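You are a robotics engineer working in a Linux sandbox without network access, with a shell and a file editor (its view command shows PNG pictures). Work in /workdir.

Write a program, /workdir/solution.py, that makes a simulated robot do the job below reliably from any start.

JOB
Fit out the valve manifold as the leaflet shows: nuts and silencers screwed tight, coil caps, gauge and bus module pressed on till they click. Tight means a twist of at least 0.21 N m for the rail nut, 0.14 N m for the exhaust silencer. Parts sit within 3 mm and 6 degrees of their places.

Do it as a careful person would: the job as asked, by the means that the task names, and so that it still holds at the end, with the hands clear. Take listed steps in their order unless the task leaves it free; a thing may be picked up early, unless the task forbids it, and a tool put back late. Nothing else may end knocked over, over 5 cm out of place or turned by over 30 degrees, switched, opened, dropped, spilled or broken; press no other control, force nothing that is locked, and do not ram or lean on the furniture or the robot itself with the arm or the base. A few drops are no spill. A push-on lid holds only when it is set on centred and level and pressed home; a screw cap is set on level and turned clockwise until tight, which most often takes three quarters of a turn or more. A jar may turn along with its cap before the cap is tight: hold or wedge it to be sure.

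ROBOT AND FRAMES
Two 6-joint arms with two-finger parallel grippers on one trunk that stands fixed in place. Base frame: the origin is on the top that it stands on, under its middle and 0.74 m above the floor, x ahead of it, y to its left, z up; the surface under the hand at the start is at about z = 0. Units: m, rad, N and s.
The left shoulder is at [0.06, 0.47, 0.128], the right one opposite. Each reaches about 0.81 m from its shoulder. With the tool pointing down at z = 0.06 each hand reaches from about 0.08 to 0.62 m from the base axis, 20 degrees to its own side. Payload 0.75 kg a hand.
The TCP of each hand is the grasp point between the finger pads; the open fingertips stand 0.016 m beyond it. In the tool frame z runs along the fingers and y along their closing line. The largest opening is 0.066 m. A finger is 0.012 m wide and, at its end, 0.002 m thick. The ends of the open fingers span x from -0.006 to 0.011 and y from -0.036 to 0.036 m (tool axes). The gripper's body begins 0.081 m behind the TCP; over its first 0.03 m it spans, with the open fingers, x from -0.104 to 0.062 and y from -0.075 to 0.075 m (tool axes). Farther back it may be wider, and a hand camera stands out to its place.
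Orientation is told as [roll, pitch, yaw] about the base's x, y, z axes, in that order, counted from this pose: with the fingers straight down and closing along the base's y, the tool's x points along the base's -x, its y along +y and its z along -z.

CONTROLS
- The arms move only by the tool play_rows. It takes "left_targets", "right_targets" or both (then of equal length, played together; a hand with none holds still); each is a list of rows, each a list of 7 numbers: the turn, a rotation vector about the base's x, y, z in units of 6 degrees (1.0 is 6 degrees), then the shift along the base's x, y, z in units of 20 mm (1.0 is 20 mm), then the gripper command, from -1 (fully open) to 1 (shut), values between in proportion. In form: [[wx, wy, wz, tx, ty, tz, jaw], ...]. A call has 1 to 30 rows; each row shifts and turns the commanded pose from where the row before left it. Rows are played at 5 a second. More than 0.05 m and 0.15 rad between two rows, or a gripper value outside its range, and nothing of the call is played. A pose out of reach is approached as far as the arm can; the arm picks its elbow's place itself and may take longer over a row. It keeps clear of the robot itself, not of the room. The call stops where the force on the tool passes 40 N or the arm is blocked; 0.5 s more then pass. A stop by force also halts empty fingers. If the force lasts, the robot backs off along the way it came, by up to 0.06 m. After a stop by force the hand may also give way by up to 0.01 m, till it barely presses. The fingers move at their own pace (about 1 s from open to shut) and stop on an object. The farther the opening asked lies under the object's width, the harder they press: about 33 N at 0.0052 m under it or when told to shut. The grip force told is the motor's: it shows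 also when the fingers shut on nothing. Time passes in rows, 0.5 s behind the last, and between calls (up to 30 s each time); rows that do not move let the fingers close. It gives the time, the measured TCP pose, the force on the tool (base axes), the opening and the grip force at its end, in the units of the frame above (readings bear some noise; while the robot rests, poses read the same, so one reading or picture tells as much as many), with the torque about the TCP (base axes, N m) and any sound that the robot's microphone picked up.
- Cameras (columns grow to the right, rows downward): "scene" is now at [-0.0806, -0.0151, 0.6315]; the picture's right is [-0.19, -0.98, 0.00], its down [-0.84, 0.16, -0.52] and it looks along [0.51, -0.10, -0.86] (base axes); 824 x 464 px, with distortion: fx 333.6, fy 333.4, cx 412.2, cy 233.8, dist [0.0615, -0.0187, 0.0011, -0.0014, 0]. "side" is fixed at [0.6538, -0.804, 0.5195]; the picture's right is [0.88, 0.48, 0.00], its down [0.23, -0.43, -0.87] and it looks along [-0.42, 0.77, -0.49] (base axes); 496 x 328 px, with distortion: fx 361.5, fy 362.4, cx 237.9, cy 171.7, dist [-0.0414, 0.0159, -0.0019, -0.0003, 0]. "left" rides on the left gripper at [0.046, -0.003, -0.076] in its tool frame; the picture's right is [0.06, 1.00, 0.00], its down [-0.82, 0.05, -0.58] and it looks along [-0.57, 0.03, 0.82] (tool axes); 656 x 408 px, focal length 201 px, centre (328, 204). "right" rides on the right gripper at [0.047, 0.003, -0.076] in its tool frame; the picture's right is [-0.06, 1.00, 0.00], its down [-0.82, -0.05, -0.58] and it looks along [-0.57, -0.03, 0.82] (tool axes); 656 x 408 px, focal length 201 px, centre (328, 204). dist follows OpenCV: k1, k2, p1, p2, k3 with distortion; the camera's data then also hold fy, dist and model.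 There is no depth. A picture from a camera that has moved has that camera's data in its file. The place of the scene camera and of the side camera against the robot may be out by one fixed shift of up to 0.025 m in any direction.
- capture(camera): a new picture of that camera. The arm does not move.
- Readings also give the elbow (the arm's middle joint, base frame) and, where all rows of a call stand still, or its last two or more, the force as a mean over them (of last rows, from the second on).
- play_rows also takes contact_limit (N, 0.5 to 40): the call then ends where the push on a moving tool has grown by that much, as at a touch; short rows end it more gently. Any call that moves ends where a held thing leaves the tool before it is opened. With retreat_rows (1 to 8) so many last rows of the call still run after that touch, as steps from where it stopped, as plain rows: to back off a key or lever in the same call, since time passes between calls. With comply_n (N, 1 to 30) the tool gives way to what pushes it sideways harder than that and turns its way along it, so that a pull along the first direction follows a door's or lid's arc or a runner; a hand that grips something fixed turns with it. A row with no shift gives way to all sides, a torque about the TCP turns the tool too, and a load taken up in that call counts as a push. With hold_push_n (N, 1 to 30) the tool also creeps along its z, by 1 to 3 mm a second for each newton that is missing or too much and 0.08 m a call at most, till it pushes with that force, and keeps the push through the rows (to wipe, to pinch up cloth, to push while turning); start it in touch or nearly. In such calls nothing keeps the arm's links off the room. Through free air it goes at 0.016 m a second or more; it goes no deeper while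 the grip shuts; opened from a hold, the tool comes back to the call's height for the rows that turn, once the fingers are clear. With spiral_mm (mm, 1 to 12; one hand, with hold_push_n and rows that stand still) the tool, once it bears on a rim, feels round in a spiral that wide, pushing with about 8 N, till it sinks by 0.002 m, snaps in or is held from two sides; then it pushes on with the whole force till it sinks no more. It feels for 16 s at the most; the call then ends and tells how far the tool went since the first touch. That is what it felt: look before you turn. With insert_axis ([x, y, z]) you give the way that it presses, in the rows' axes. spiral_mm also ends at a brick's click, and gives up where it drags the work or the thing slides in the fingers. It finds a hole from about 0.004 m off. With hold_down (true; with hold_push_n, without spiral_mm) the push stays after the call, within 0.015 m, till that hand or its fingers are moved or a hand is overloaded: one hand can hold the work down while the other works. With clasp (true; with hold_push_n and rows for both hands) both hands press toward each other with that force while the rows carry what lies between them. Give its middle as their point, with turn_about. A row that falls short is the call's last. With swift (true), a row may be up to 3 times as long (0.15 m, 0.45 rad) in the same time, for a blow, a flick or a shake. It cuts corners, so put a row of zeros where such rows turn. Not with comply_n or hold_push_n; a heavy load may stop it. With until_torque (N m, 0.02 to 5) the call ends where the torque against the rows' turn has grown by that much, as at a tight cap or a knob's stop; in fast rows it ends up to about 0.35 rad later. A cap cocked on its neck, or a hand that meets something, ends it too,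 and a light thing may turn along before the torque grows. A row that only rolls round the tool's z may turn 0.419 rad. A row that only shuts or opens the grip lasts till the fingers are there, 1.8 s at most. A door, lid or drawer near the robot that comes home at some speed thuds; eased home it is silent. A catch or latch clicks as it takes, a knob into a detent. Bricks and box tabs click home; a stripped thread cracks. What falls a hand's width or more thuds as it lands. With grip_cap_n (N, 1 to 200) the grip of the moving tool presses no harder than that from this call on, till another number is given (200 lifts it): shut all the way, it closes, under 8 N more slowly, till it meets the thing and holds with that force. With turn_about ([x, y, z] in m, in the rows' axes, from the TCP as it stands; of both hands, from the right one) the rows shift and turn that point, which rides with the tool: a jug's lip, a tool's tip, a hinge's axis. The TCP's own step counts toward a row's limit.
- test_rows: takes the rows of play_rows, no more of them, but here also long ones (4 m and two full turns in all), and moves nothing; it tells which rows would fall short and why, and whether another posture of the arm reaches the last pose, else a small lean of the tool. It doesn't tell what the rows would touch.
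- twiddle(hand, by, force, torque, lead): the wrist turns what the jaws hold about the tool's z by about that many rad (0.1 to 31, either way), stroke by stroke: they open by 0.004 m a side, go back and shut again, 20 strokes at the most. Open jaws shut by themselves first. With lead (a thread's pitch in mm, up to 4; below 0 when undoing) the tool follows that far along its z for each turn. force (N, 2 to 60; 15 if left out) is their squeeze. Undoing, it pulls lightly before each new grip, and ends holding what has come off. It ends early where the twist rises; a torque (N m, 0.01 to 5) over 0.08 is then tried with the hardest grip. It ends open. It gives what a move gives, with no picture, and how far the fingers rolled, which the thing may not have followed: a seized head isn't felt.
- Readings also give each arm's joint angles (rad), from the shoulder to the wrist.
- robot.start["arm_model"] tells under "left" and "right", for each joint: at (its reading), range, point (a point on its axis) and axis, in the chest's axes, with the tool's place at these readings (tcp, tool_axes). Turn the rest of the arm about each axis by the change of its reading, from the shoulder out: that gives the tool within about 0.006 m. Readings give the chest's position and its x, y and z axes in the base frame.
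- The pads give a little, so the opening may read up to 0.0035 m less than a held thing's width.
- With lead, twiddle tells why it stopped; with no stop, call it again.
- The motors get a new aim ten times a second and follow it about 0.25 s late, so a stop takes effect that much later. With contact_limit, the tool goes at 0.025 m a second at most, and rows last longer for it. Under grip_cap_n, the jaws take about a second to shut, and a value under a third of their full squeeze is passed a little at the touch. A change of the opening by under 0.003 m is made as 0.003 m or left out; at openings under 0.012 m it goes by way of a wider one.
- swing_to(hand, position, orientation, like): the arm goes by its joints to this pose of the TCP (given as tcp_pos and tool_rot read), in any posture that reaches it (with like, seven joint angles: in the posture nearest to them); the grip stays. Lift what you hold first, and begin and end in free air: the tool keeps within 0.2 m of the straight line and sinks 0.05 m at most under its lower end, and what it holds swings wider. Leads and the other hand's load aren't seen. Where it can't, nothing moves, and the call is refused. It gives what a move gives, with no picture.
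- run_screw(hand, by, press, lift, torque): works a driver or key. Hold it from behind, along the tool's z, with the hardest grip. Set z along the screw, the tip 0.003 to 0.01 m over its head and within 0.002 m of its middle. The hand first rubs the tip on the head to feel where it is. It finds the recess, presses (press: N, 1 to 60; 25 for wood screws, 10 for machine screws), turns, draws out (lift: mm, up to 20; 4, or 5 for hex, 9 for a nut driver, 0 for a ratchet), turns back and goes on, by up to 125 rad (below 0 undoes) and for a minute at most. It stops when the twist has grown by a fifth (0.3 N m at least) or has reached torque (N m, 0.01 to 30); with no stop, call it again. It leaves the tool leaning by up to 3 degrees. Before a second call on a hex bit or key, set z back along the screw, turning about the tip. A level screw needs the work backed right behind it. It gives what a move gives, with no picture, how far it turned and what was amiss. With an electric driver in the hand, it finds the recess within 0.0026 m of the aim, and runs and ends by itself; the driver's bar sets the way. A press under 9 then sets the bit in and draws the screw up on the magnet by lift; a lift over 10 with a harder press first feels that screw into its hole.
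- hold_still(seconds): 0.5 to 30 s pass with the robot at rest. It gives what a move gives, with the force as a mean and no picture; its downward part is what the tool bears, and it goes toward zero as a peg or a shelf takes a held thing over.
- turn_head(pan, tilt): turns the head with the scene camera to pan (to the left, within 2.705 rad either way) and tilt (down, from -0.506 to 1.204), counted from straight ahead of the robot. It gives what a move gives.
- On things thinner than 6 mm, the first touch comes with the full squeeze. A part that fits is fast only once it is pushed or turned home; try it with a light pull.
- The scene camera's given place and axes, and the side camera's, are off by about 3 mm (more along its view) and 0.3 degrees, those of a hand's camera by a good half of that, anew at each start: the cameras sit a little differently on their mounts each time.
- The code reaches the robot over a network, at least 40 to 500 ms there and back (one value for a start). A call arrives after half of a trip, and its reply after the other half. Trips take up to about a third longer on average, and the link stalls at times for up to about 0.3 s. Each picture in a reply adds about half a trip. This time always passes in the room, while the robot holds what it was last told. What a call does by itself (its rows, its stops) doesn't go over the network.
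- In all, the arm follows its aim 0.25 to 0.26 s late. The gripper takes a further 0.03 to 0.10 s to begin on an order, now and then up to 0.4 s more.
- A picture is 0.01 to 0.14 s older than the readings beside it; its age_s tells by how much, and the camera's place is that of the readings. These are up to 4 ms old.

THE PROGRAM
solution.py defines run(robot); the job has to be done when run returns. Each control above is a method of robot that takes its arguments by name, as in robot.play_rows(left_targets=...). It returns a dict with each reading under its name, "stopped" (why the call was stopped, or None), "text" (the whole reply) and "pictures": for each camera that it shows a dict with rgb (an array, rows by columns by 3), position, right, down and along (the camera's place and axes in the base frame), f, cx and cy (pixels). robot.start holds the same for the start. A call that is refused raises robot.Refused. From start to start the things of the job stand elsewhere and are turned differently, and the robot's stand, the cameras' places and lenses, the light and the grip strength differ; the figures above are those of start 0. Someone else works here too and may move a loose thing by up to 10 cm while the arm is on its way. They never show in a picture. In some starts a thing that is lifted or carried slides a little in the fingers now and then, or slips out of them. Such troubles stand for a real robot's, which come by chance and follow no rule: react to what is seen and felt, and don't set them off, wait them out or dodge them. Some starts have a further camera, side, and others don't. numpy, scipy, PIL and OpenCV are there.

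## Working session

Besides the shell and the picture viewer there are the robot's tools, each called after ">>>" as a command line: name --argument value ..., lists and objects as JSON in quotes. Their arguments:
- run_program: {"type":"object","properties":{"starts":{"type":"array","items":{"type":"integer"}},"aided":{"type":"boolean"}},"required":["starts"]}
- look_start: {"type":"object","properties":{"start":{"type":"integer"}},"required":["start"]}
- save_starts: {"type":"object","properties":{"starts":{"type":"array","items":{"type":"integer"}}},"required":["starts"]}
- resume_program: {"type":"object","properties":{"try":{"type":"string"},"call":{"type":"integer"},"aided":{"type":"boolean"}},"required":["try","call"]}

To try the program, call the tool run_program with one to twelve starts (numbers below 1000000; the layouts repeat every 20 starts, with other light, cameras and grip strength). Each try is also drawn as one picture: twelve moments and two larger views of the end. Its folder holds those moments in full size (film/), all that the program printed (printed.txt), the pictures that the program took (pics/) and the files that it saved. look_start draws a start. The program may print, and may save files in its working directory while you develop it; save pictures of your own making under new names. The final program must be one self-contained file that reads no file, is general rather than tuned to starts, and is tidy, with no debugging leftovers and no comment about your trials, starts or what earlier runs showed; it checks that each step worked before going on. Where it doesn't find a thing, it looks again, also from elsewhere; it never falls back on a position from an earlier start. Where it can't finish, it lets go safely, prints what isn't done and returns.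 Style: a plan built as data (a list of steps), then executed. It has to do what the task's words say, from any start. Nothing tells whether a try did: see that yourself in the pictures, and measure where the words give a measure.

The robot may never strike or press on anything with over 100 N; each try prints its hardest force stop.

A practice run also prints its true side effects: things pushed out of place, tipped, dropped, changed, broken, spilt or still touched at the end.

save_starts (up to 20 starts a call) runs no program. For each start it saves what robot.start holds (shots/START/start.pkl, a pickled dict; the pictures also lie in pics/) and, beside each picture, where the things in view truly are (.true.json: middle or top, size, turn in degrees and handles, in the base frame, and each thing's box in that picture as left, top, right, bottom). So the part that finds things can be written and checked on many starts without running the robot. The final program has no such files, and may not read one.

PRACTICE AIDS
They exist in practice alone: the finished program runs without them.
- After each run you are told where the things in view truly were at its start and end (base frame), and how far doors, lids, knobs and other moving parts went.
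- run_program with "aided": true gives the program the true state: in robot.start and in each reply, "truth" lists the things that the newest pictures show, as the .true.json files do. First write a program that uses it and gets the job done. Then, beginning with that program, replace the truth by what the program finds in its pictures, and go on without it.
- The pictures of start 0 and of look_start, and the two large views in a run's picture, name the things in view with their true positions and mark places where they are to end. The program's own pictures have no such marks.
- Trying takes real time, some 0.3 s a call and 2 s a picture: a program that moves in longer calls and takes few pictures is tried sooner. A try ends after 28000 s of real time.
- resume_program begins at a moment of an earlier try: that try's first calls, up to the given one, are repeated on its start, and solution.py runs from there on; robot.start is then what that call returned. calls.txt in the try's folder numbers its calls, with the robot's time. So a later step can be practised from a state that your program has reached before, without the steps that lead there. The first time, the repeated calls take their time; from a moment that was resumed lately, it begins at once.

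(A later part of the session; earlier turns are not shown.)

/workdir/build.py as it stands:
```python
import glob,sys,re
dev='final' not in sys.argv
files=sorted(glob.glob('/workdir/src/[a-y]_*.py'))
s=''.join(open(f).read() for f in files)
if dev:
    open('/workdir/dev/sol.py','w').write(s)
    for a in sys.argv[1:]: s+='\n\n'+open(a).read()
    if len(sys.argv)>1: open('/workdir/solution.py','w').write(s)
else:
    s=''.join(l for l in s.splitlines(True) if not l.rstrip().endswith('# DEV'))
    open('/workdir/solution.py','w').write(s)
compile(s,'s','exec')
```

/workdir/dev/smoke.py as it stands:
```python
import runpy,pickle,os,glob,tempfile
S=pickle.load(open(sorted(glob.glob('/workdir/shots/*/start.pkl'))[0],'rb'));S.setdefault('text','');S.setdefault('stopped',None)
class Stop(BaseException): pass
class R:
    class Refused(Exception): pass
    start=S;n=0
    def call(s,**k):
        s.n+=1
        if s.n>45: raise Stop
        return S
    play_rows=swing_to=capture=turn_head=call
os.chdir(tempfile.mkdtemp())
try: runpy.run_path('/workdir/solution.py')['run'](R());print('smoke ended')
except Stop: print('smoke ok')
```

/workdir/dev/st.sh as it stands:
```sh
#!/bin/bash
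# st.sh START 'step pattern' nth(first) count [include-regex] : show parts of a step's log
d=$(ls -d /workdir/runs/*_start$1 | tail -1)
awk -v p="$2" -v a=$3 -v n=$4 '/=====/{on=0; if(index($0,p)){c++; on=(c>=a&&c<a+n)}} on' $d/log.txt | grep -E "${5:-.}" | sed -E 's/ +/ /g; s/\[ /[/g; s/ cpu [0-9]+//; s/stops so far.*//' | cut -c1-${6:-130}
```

View /workdir/runs/030_start189/film.png

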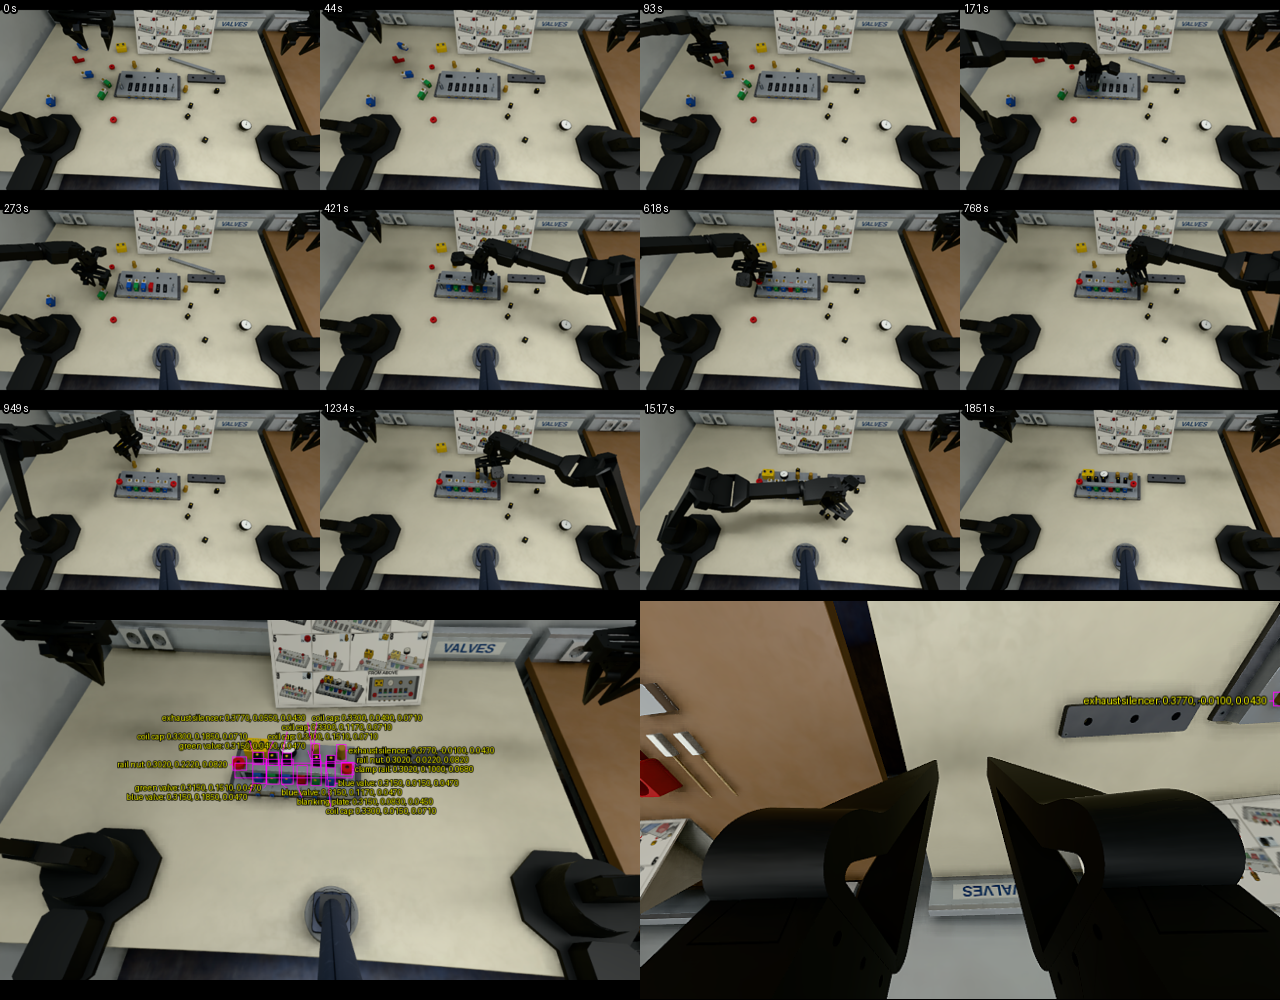

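```bash
cd /workdir && for s in 180 182 183 184 185 186 187 188 189 191 192 197; do echo "-- $s"; dev/st.sh $s 'press on bus' 1 3 'lowered|confirm|pushed|stopped' 110 | awk '/pushed/{p=$NF; next} {print $0, p}' ; dev/st.sh $s 'press on gauge' 1 3 'choose|lowered|confirm|pushed|stopped' 110| awk '/pushed/{p=$NF; next} {print $0, p}'; done
```

```text
-- 180
 lowered bus module True r[-0. -0.1 -0. ] t[-0.3 0. 5.8] None 
 confirm the connector True r[0. 0. 0.] t[0. 0. 0.] 17
 choose right cost 0.1 the gauge port [544.3 -323.7 -0.7] slant 0 
 lowered gauge True r[0.1 0. 0.3] t[0. 0.5 0.1] None 
 confirm the gauge port True r[0. 0. 0.] t[0. 0. 0.] 12
-- 182
 lowered bus module True r[-0.1 -0.2 0. ] t[0. 0. 6.2] None 
 confirm the connector True r[0. 0. 0.] t[0. 0. 0.] 22
 choose right cost 0.6 the gauge port [204.7 -322.4 -0.9] slant 0 
 lowered gauge True r[-0. 0.3 -0.2] t[-0.6 -1. 0.5] None 
 confirm the gauge port True r[0. 0. 0.] t[0. 0. 0.] 6
-- 183
 lowered bus module True r[-0.1 0. 0.1] t[-0.2 0.5 7.1] None 
 confirm the connector True r[0. 0. 180.] t[0. 0. 0.] 17
 choose right cost 0.6 the gauge port [454.1 -132.3 -1.5] slant 8 
 lowered gauge True r[0.2 0.3 0.3] t[-0.8 0.7 0.3] None 
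 confirm the gauge port True r[0. 0. 0.] t[0. 0. 0.] 17
-- 184
 lowered bus module True r[0.1 -0. -0.1] t[-0.1 0.1 7. ] None 
 confirm the connector True r[0. 0. 0.] t[0. 0. 0.] 30
 choose right cost 5.3 the gauge port at all [362. -261.2 20.7] slant 43 
 lowered gauge False r[-2.6 0.5 -0. ] t[1.6 0.4 8.2] None 
 lowered gauge False r[0.5 -0.3 -0.1] t[0.8 0.6 7. ] None 
1034.3 r n2 hold_push_n=6 spiral_mm=3 insert_axis=[0, 0, -1] [383.1 9. 56.4] F [-1. -2. 1.] Mz -0.20 op 40.6/3 
 lowered gauge True r[-0.4 0.1 0.5] t[0.2 -0.5 0.2] None 
 choose left cost 1.2 the gauge port [379. 19.1 19. ] slant 9 
 lowered gauge False r[-0.1 -0.1 0. ] t[0.2 -0.3 7.9] None 
 lowered gauge False r[0.2 -0.3 -0.1] t[0.8 0.6 8.4] None 
1085.1 l n2 hold_push_n=6 spiral_mm=3 insert_axis=[0, 0, -1] [378. 21.2 53.8] F [-4. 6. 0.] Mz -0.01 op 40.5/3 
 lowered gauge True r[0.5 -0.7 -0.3] t[-0.5 -0.4 0.7] None 
 confirm the gauge port True r[0. 0. 0.] t[0. 0. 0.] 30
-- 185
 lowered bus module True r[0.2 -0.2 0.1] t[-0.1 0. 6.7] None 
 confirm the connector True r[0.6 0.8 -0.4] t[-0.6 -0. 5.1] 30
 choose right cost 3.4 the gauge port at all [242.8 -341.9 -1.1] slant 30 
 lowered gauge False r[0.2 -0. -0.2] t[0.6 0.8 8.3] None 
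 lowered gauge False r[-1.7 -0.2 0.3] t[-0. -0.5 8.2] None 
1295.5 r n2 hold_push_n=6 spiral_mm=3 insert_axis=[0, 0, -1] [325.6 124.9 54.6] F [1. 2. -0.] Mz -0.02 op 40.3 
 lowered gauge True r[-1.5 0.3 0. ] t[-0.3 -1. 1. ] None 
 choose left cost 0.4 the gauge port [326.9 126.8 19.9] slant 1 
 lowered gauge True r[-0.1 0.2 0.1] t[-0.4 -0.3 0.5] None 
 confirm the gauge port True r[0. 0. 0.] t[0. 0. 0.] 12
-- 186
 lowered bus module True r[0. 0.1 -0. ] t[-0.3 -0.2 7.3] None 
 confirm the connector True r[0. 0. 0.] t[0. 0. 0.] 30
 choose left cost 0.2 the gauge port [151.6 -63.5 -0.5] slant 0 
 lowered gauge True r[-0.1 -0.1 -0.1] t[0.8 -0. 0.8] None 
 confirm the gauge port True r[0. 0. 0.] t[0. 0. 0.] 12
-- 187
 lowered bus module True r[0.1 -0.1 0.1] t[-0.3 -0.1 5.5] None 
 confirm the connector True r[0. 0. 0.] t[0. 0. 0.] 17
 choose right cost 1.1 the gauge port [346.1 -465.3 -0.6] slant 15 
 lowered gauge True r[0. -0.1 -0.2] t[0.2 0.1 0.3] None 
 confirm the gauge port True r[0. 0. 0.] t[0. 0. 0.] 22
-- 188
 lowered bus module True r[-0.2 -0. 0.3] t[0.1 0.1 5.5] None 
 confirm the connector True r[0. 0. 180.] t[0. 0. 0.] 17
 choose right cost 0.1 the gauge port [546.2 -427.9 -0.9] slant 0 
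 lowered gauge True r[0.1 0. -0.1] t[0.3 0.5 0.7] None 
 confirm the gauge port True r[0. 0. 0.] t[0. 0. 0.] 17
-- 189
 lowered bus module True r[-0. 0.1 -0.1] t[-0. 0.3 6.1] None 
 confirm the connector True r[1.5 2.9 -179.5] t[0.1 -0.7 3.6] 30
 choose right cost 6.6 the gauge port at all [143.7 -327.8 -1.3] slant 45 
 lowered gauge True r[-0.2 -0.3 -0.2] t[0.3 0.4 -0.3] None 
 choose left cost 0.3 the gauge port [373.5 119.7 18.9] slant 1 
 lowered gauge True r[-0.2 0. 0.1] t[0. -0.6 -0.1] None 
 confirm the gauge port True r[0. 0. 0.] t[0. 0. 0.] 12
-- 191
 lowered bus module True r[-0.1 -0.3 -0. ] t[-0.1 0. 6.1] None 
 confirm the connector True r[0. 0. 0.] t[0. 0. 0.] 17
 choose right cost 1.8 the gauge port at all [357.8 -264.7 3.9] slant 40 
 lowered gauge False r[8.8 -1.1 -0.6] t[0.4 2. 7. ] None 
 lowered gauge False r[5.4 -4.4 -0.9] t[2.2 1.7 8.1] None 
1472.4 r n2 hold_push_n=6 spiral_mm=3 insert_axis=[0, 0, -1] [373.3 -76. 64. ] F [-7. -11. -1.] Mz 0.07 op 41. 
 lowered gauge True r[5.6 -3.9 -1.3] t[1. 1.7 1.2] None 
 choose right cost 0.4 the gauge port [372.7 -76.7 20.7] slant 4 
 lowered gauge True r[-0. -0. 0.1] t[0.5 -0.5 0.3] None 
 confirm the gauge port True r[0. 0. 0.] t[0. 0. 0.] 6
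-- 192
 lowered bus module True r[0.3 -0.1 0. ] t[-0.1 0.1 7.1] None 
 confirm the connector True r[0. 0. -0.] t[0. 0. 0.] 22
 choose right cost 0.6 the gauge port [245.7 -198.9 -0.7] slant 8 
 lowered gauge True r[-0. 0.1 0.1] t[0.1 0.3 0.6] None 
 confirm the gauge port True r[0. 0. 0.] t[0. 0. 0.] 17
-- 197
 lowered bus module True r[-0.1 0.1 -0. ] t[-0.9 0.4 7. ] None 
 confirm the connector True r[0. 0. 180.] t[0. 0. 0.] 26
 choose right cost 2.0 the gauge port at all [134.8 -355.7 0. ] slant 15 
 lowered gauge True r[-0.1 0.1 -0.1] t[-0.7 -0.4 0. ] None 
 choose right cost 0.3 the gauge port [324.7 -27.4 20.9] slant 1 
 lowered gauge True r[0.1 0.2 -0. ] t[-0.6 -0.1 0.5] None 
 confirm the gauge port True r[0. 0. 0.] t[0. 0. 0.] 12
```

```bash
cd /workdir && for s in 182 185 188 189 197; do echo "-- $s"; awk '/=====/{h=$0} /stopped/ && !/torque|twist/{print h; print $0}' runs/030_start$s/log.txt | cut -c1-200; done
```

```text
-- 182
===== set on blue valve (station 6)
290.1 l n2 hold_push_n=6 spiral_mm=3 insert_axis=[0, 0, -1] [ 265.6 -130.8   51.4] F [-4.  9. -2.] Mz -0.04 op 51.3/29 the left tool went since the first touch: [-0.0002, 0.0007, -0.0006] stopped in r
===== press on coil cap (coil 1)
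1132.8 l n2 hold_push_n=6 spiral_mm=3 insert_axis=[0, 0, -1] [280.6  37.7  78.5] F [ 3. -4.  4.] Mz -0.02 op 17.2/30 the left tool went since the first touch: [-0.0004, 0.0001, -0.0057] stopped in row
===== press on coil cap (coil 2)
1187.8 r n2 hold_push_n=6 spiral_mm=3 insert_axis=[0, 0, -1] [279.1   4.5  78.1] F [ 1.  0. -0.] Mz -0.04 op 17.3/30 the right tool went since the first touch: [0.0002, -0.0008, -0.0074] heard: snap s
===== press on coil cap (coil 6)
1297.9 r n2 hold_push_n=6 spiral_mm=3 insert_axis=[0, 0, -1] [ 281.8 -131.2   75.8] F [1. 3. 1.] Mz -0.01 op 17.2/30 the right tool went since the first touch: [0.0005, -0.0003, -0.0068] heard: snap s
-- 185
===== press on gauge (the gauge port)
1295.5 r n2 hold_push_n=6 spiral_mm=3 insert_axis=[0, 0, -1] [325.6 124.9  54.6] F [ 1.  2. -0.] Mz -0.02 op 40.3/32 the right tool went since the first touch: [0.0, -0.001, -0.007] stopped in row 2 (
===== press on coil cap (coil 1)
1403.0 l n2 hold_push_n=6 spiral_mm=3 insert_axis=[0, 0, -1] [284.9 190.6  78.2] F [-2.  1.  1.] Mz 0.04 op 17.0/33 the left tool went since the first touch: [0.0009, 0.0022, -0.0069] stopped in row 2
===== press on coil cap (coil 3)
1572.8 r n2 [280.8 117.9  77.5] F [1. 0. 2.] Mz 0.13 op 17.0/33 stopped in row 2 (right hand): the force on the tool passed its limit at 47 N (the readings are from after the stop); the commanded pose
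-- 188
===== press on coil cap (coil 5)
1324.5 r n2 hold_push_n=6 spiral_mm=3 insert_axis=[0, 0, -1] [ 324. -150.   79.] F [1. 1. 1.] Mz 0.09 op 17.3/28 the right tool went since the first touch: [-0.0017, -0.0005, -0.0073] stopped in row 2
===== press on coil cap (coil 5)
1329.5 r n2 [ 323.8 -150.6   78.5] F [1. 1. 2.] Mz 0.19 op 17.3/28 stopped in row 2 (right hand): the force on the tool passed its limit at 50 N (the readings are from after the stop); the commanded p
-- 189
===== set on clamp rail (the studs)
465.6 r n2 hold_push_n=6 spiral_mm=3 insert_axis=[0, 0, -1] [298.4  58.8  80.3] F [3. 3. 2.] Mz 0.02 op 17.4/30 the right tool went since the first touch: [-0.0009, -0.0005, -0.0233] stopped in row 2 
===== press on coil cap (coil 3)
1672.7 l n2 hold_push_n=6 spiral_mm=3 insert_axis=[0, 0, -1] [321.  116.2  78.1] F [ 0. -1.  2.] Mz -0.03 op 17.2/30 the left tool went since the first touch: [-0.0008, 0.0006, -0.0065] stopped in row
===== press on coil cap (coil 3)
1679.4 l n2 [321.  117.5  78.3] F [ 0. -0.  2.] Mz 0.01 op 17.4/30 stopped in row 2 (left hand): the force on the tool passed its limit at 45 N (the readings are from after the stop); the commanded po
===== press on coil cap (coil 5)
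1750.4 r n2 [325.7  44.8  75.4] F [5. 7. 3.] Mz 0.11 op 17.2/30 heard: snap stopped in row 2 (right hand): the force on the tool passed its limit at 40 N (the readings are from after the stop); the co
-- 197
===== press on coil cap (coil 2)
1109.0 r n2 hold_push_n=6 spiral_mm=3 insert_axis=[0, 0, -1] [277.4   3.8  87.8] F [ 4. 11.  5.] Mz 0.00 op 17.3/32 the right tool went since the first touch: [-0.0002, -0.0008, -0.0011] stopped in ro
===== press on coil cap (coil 2)
1123.9 r n2 hold_push_n=6 spiral_mm=4 insert_axis=[0, 0, -1] [277.6   3.4  80.8] F [ 4. 10.  3.] Mz 0.00 op 17.3/33 the right tool went since the first touch: [0.0003, -0.0002, -0.0068] heard: snap st
```

```bash
cd /workdir && for s in 161 167 168 169 170 171 172 173 174 176 177 178; do echo -n "$s: "; dev/st.sh $s 'press on bus' 1 5 'lowered|confirm|pushed' 110 | awk '/pushed/{p=$NF; next} {printf "%s %s |", $0, p}' | sed -E 's/lowered bus module|confirm the connector//g'; echo; done; dev/st.sh 185 'press on bus' 1 1 '.' 150 | sed -n '/hover/,$p' | grep -v "^ *pic\|check" | head -60
```

```text
161:   True r[-0.1 -0.2 -0.1] t[0.4 -0.2 3.5] None  |  True r[0. 0. 0.] t[0. 0. 0.] 17 |
167:   True r[-0.1 -0.1 -0. ] t[0.2 -0.2 4.8] None  |  True r[0. 0. 0.] t[0. 0. 0.] 30 |
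168:   True r[0.1 -0.6 -0.1] t[1.9 -0.4 5. ] None  |  True r[0.8 -1.5 -0.3] t[2.2 0.5 0.5] 22 |
169:   True r[0.1 0. -0. ] t[-0.7 1.1 3.2] None  |  True r[0. 0. 180.] t[0. 0. 0.] 17 |
170:   True r[0.2 -0.3 0. ] t[0.1 -0. 4.6] None  |  True r[0. 0. 0.] t[0. 0. 0.] 26 |
171:   True r[0.2 -0.3 -0.1] t[1.7 -0.2 4.8] None  |  True r[1.9 -1.6 -0.5] t[2.4 0.5 1.3] 26 |
172:   True r[0.1 -0.2 -0.1] t[0.4 0. 4.9] None  |  True r[0. 0. -0.] t[0. 0. 0.] 30 |
173:   True r[0.1 -0.1 -0. ] t[0.1 0.1 3.5] None  |  True r[0. 0. 0.] t[0. 0. 0.] 17 |
174:   True r[0.2 -0.3 -0.1] t[0.5 -0.2 4.5] None  |  True r[0. 0. -0.] t[0. 0. 0.] 17 |
176:   True r[-0.1 0.3 0. ] t[-0.2 -0. 3.4] None  |  True r[0. 0. 180.] t[0. 0. 0.] 22 |
177:   True r[0.1 -0.3 -0.1] t[1.3 -0.4 5. ] None  |  True r[0. 0. -0.] t[0. 0. 0.] 17 |
178:   True r[-0.1 0.1 -0.1] t[-0.3 0.3 3.7] None  |  True r[0. 0. 180.] t[0. 0. 0.] 22 |
 hover r[-0.1 0.3 0.2] t[-1.4 -0.5 10.1] slant 0
1196.8 l n2 [327.2 204.9 63.4] F [0. -0. 6.] Mz -0.05 op 41.2/33
 down r[-0.1 -0.3 -0.3] t[0.9 -0.2 9.3] to 9.0
1198.1 l n2 [327.3 205.7 61.5] F [2. -1. 9.] Mz -0.04 op 41.2/33
 down r[0.1 -0. 0.2] t[-0.1 0. 7.3] to 6.0
1199.4 l n2 [327.3 205.8 60.9] F [-0. -0. 14.] Mz -0.01 op 41.2/33
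 down r[0.2 -0.2 0.1] t[-0.1 0.1 6.7] to 3.0
 hand sup 0.90 ext 227 innov [0.2 0.6 -0.1] [0.3 -0.1 0.9] sd [2.3 0.5 2.3]
 load sup 0.96>0.96 ext 249 change [-0. -0. -0.] [0. 0. 0.]
 lowered bus module True r[0.2 -0.2 0.1] t[-0.1 0. 6.7] None
1201.2 l n2 [327. 205.9 59. ] F [-3. 3. 12.] Mz -0.01 op 41.2/33
 pushed 6
1202.6 l n2 [327. 206. 59.] F [-7. 4. 10.] Mz 0.12 op 41.2/33
 pushed 12
1203.9 l n2 [327. 206. 58.9] F [5. -6. 15.] Mz 0.04 op 41.2/33
 pushed 17
1205.2 l n2 [326.9 205.9 58.7] F [-3. -3. 15.] Mz -0.08 op 41.2/33
 pushed 22
1206.5 l n2 [327. 205.9 58.6] F [4. -10. 17.] Mz -0.07 op 41.2/33
 pushed 26
1207.8 l n2 [327.2 206. 58.4] F [7. -12. 15.] Mz 0.01 op 41.2/33
 pushed 30
1209.0 l n0 [327.1 206.1 58.6] F [-4. 2. -3.] Mz 0.00 op 41.2/33
1210.4 l n1 [326.9 206. 58.8] F [-3. 4. -3.] Mz 0.01 op 48.1/0
1211.7 l n2 [326.6 206.9 78.8] F [-0. -1. -9.] Mz 0.02 op 48.1/0
1212.8 l n0 [326.9 206.2 103.1] F [-0. -0. -8.] Mz 0.06 op 48.1/0
 hand sup 0.91 ext 237 innov [0.2 1.4 -0.1] [2.3 -0.4 1.1] sd [4.3 1.2 3.3]
 locate bus module 0.91 r[0.3 0.8 -0. ] t[-0.2 -0.2 0.9] None
 confirm the connector True r[0.6 0.8 -0.4] t[-0.6 -0. 5.1]
1217.5 l n15 [326.3 205.2 124.8] F [-2. 4. -0.] Mz -0.03 op 48.1/0
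1218.7 l n0 [326.9 205.1 106.3] F [2. -1. 6.] Mz 0.04 op 48.1/0
1220.3 l n1 [325.9 205.4 103.7] F [-4. 3. 1.] Mz 0.07 op 0.0/26
 hand sup 0.87 ext 208 innov [0.1 0.3 0.2] [-0.4 -0.8 0.5] sd [3.1 1.2 1.9]
1222.0 l n0 [327.3 205.8 88. ] F [1. -2. 6.] Mz 0.04 op 0.0/26
1223.1 l n0 [327.1 206.2 82.9] F [2. -0. 7.] Mz 0.03 op 0.0/26
1224.3 l n0 [327.3 206.1 81.1] F [-2. 3. 8.] Mz 0.00 op 0.0/26
1225.7 l n2 [327.6 204.9 79.2] F [2. -0. 16.] Mz -0.12 op 0.0/26
1226.9 l n2 [327.4 206.7 77.6] F [1. 1. 16.] Mz -0.09 op 0.0/26 heard: snap
 pushed 6
1228.0 l n0 [327.5 206.9 77.9] F [-2. 1. -1.] Mz 0.03 op 0.0/26
1229.6 l n3 [327.4 207.5 97.1] F [-0. 0. -9.] Mz 0.05 op 0.0/26
1230.8 l n0 [327.5 207.3 122.4] F [-0. 0. -9.] Mz 0.02 op 0.0/26
```

```bash
cd /workdir && python build.py final && python dev/lint.py && python dev/smoke.py && wc solution.py && grep -n -i "DEV\|truth\|log(\|keep(\|spy\|open(" solution.py | head; head -40 solution.py; cp solution.py bak/final030.py
```

```text
unused globals []
unknown attrs ['Refused', 'capture', 'equations', 'neighbors', 'play_rows', 'simplices', 'start', 'swing_to', 'test_rows']
unused attrs []
long lines []
smoke ok
  2455  14252 116357 solution.py
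493:        red, green, blue = cv2.split(np.log(self.smooth + 0.08))
496:        self.tones = cv2.merge([red * damping, blue * damping, np.log(self.smooth.mean(2) + 0.08)])
1720:    def room_to_open(self, tool, arm, width, spares, floor=0.0):
1740:            opening, extra = self.room_to_open(tools[k], *needs)
1858:                opening, _ = self.room_to_open(tools[k], arm, width, self.DROP_SPARES)
"""Fits out the valve manifold as its leaflet shows.

The arms' readings are too coarse for the fits, so the hand cameras guide every grasp and every
insertion: models of the manifold and the parts are matched to the edges in each picture.
PLAN, at the end, lists the steps; run() carries them out and checks each before the next.
"""
import itertools
from collections import Counter
from dataclasses import dataclass, replace
from functools import cached_property

import cv2
import numpy as np
from scipy.spatial import ConvexHull

cv2.setNumThreads(1)

# ------------------------------------------------------------------------------------ geometry

MM = 1e-3
DEG = np.pi / 180
UP = np.array([0.0, 0.0, 1.0])
DOWNWARD = np.diag([-1.0, 1.0, -1.0])
norm = np.linalg.norm


def unit(v):
    return v / np.maximum(norm(v, axis=-1, keepdims=True), 1e-12)


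def rot(vector):
    return cv2.Rodrigues(np.array(vector, float))[0]


def rotvec(R):
    axis = np.array([R[2, 1] - R[1, 2], R[0, 2] - R[2, 0], R[1, 0] - R[0, 1]]) / 2
    cosine = (np.trace(R[:3, :3]) - 1) / 2
    if cosine < -0.99:
        return cv2.Rodrigues(np.array(R[:3, :3]))[0].ravel()
    return unit(axis) * np.arctan2(norm(axis), cosine)
```

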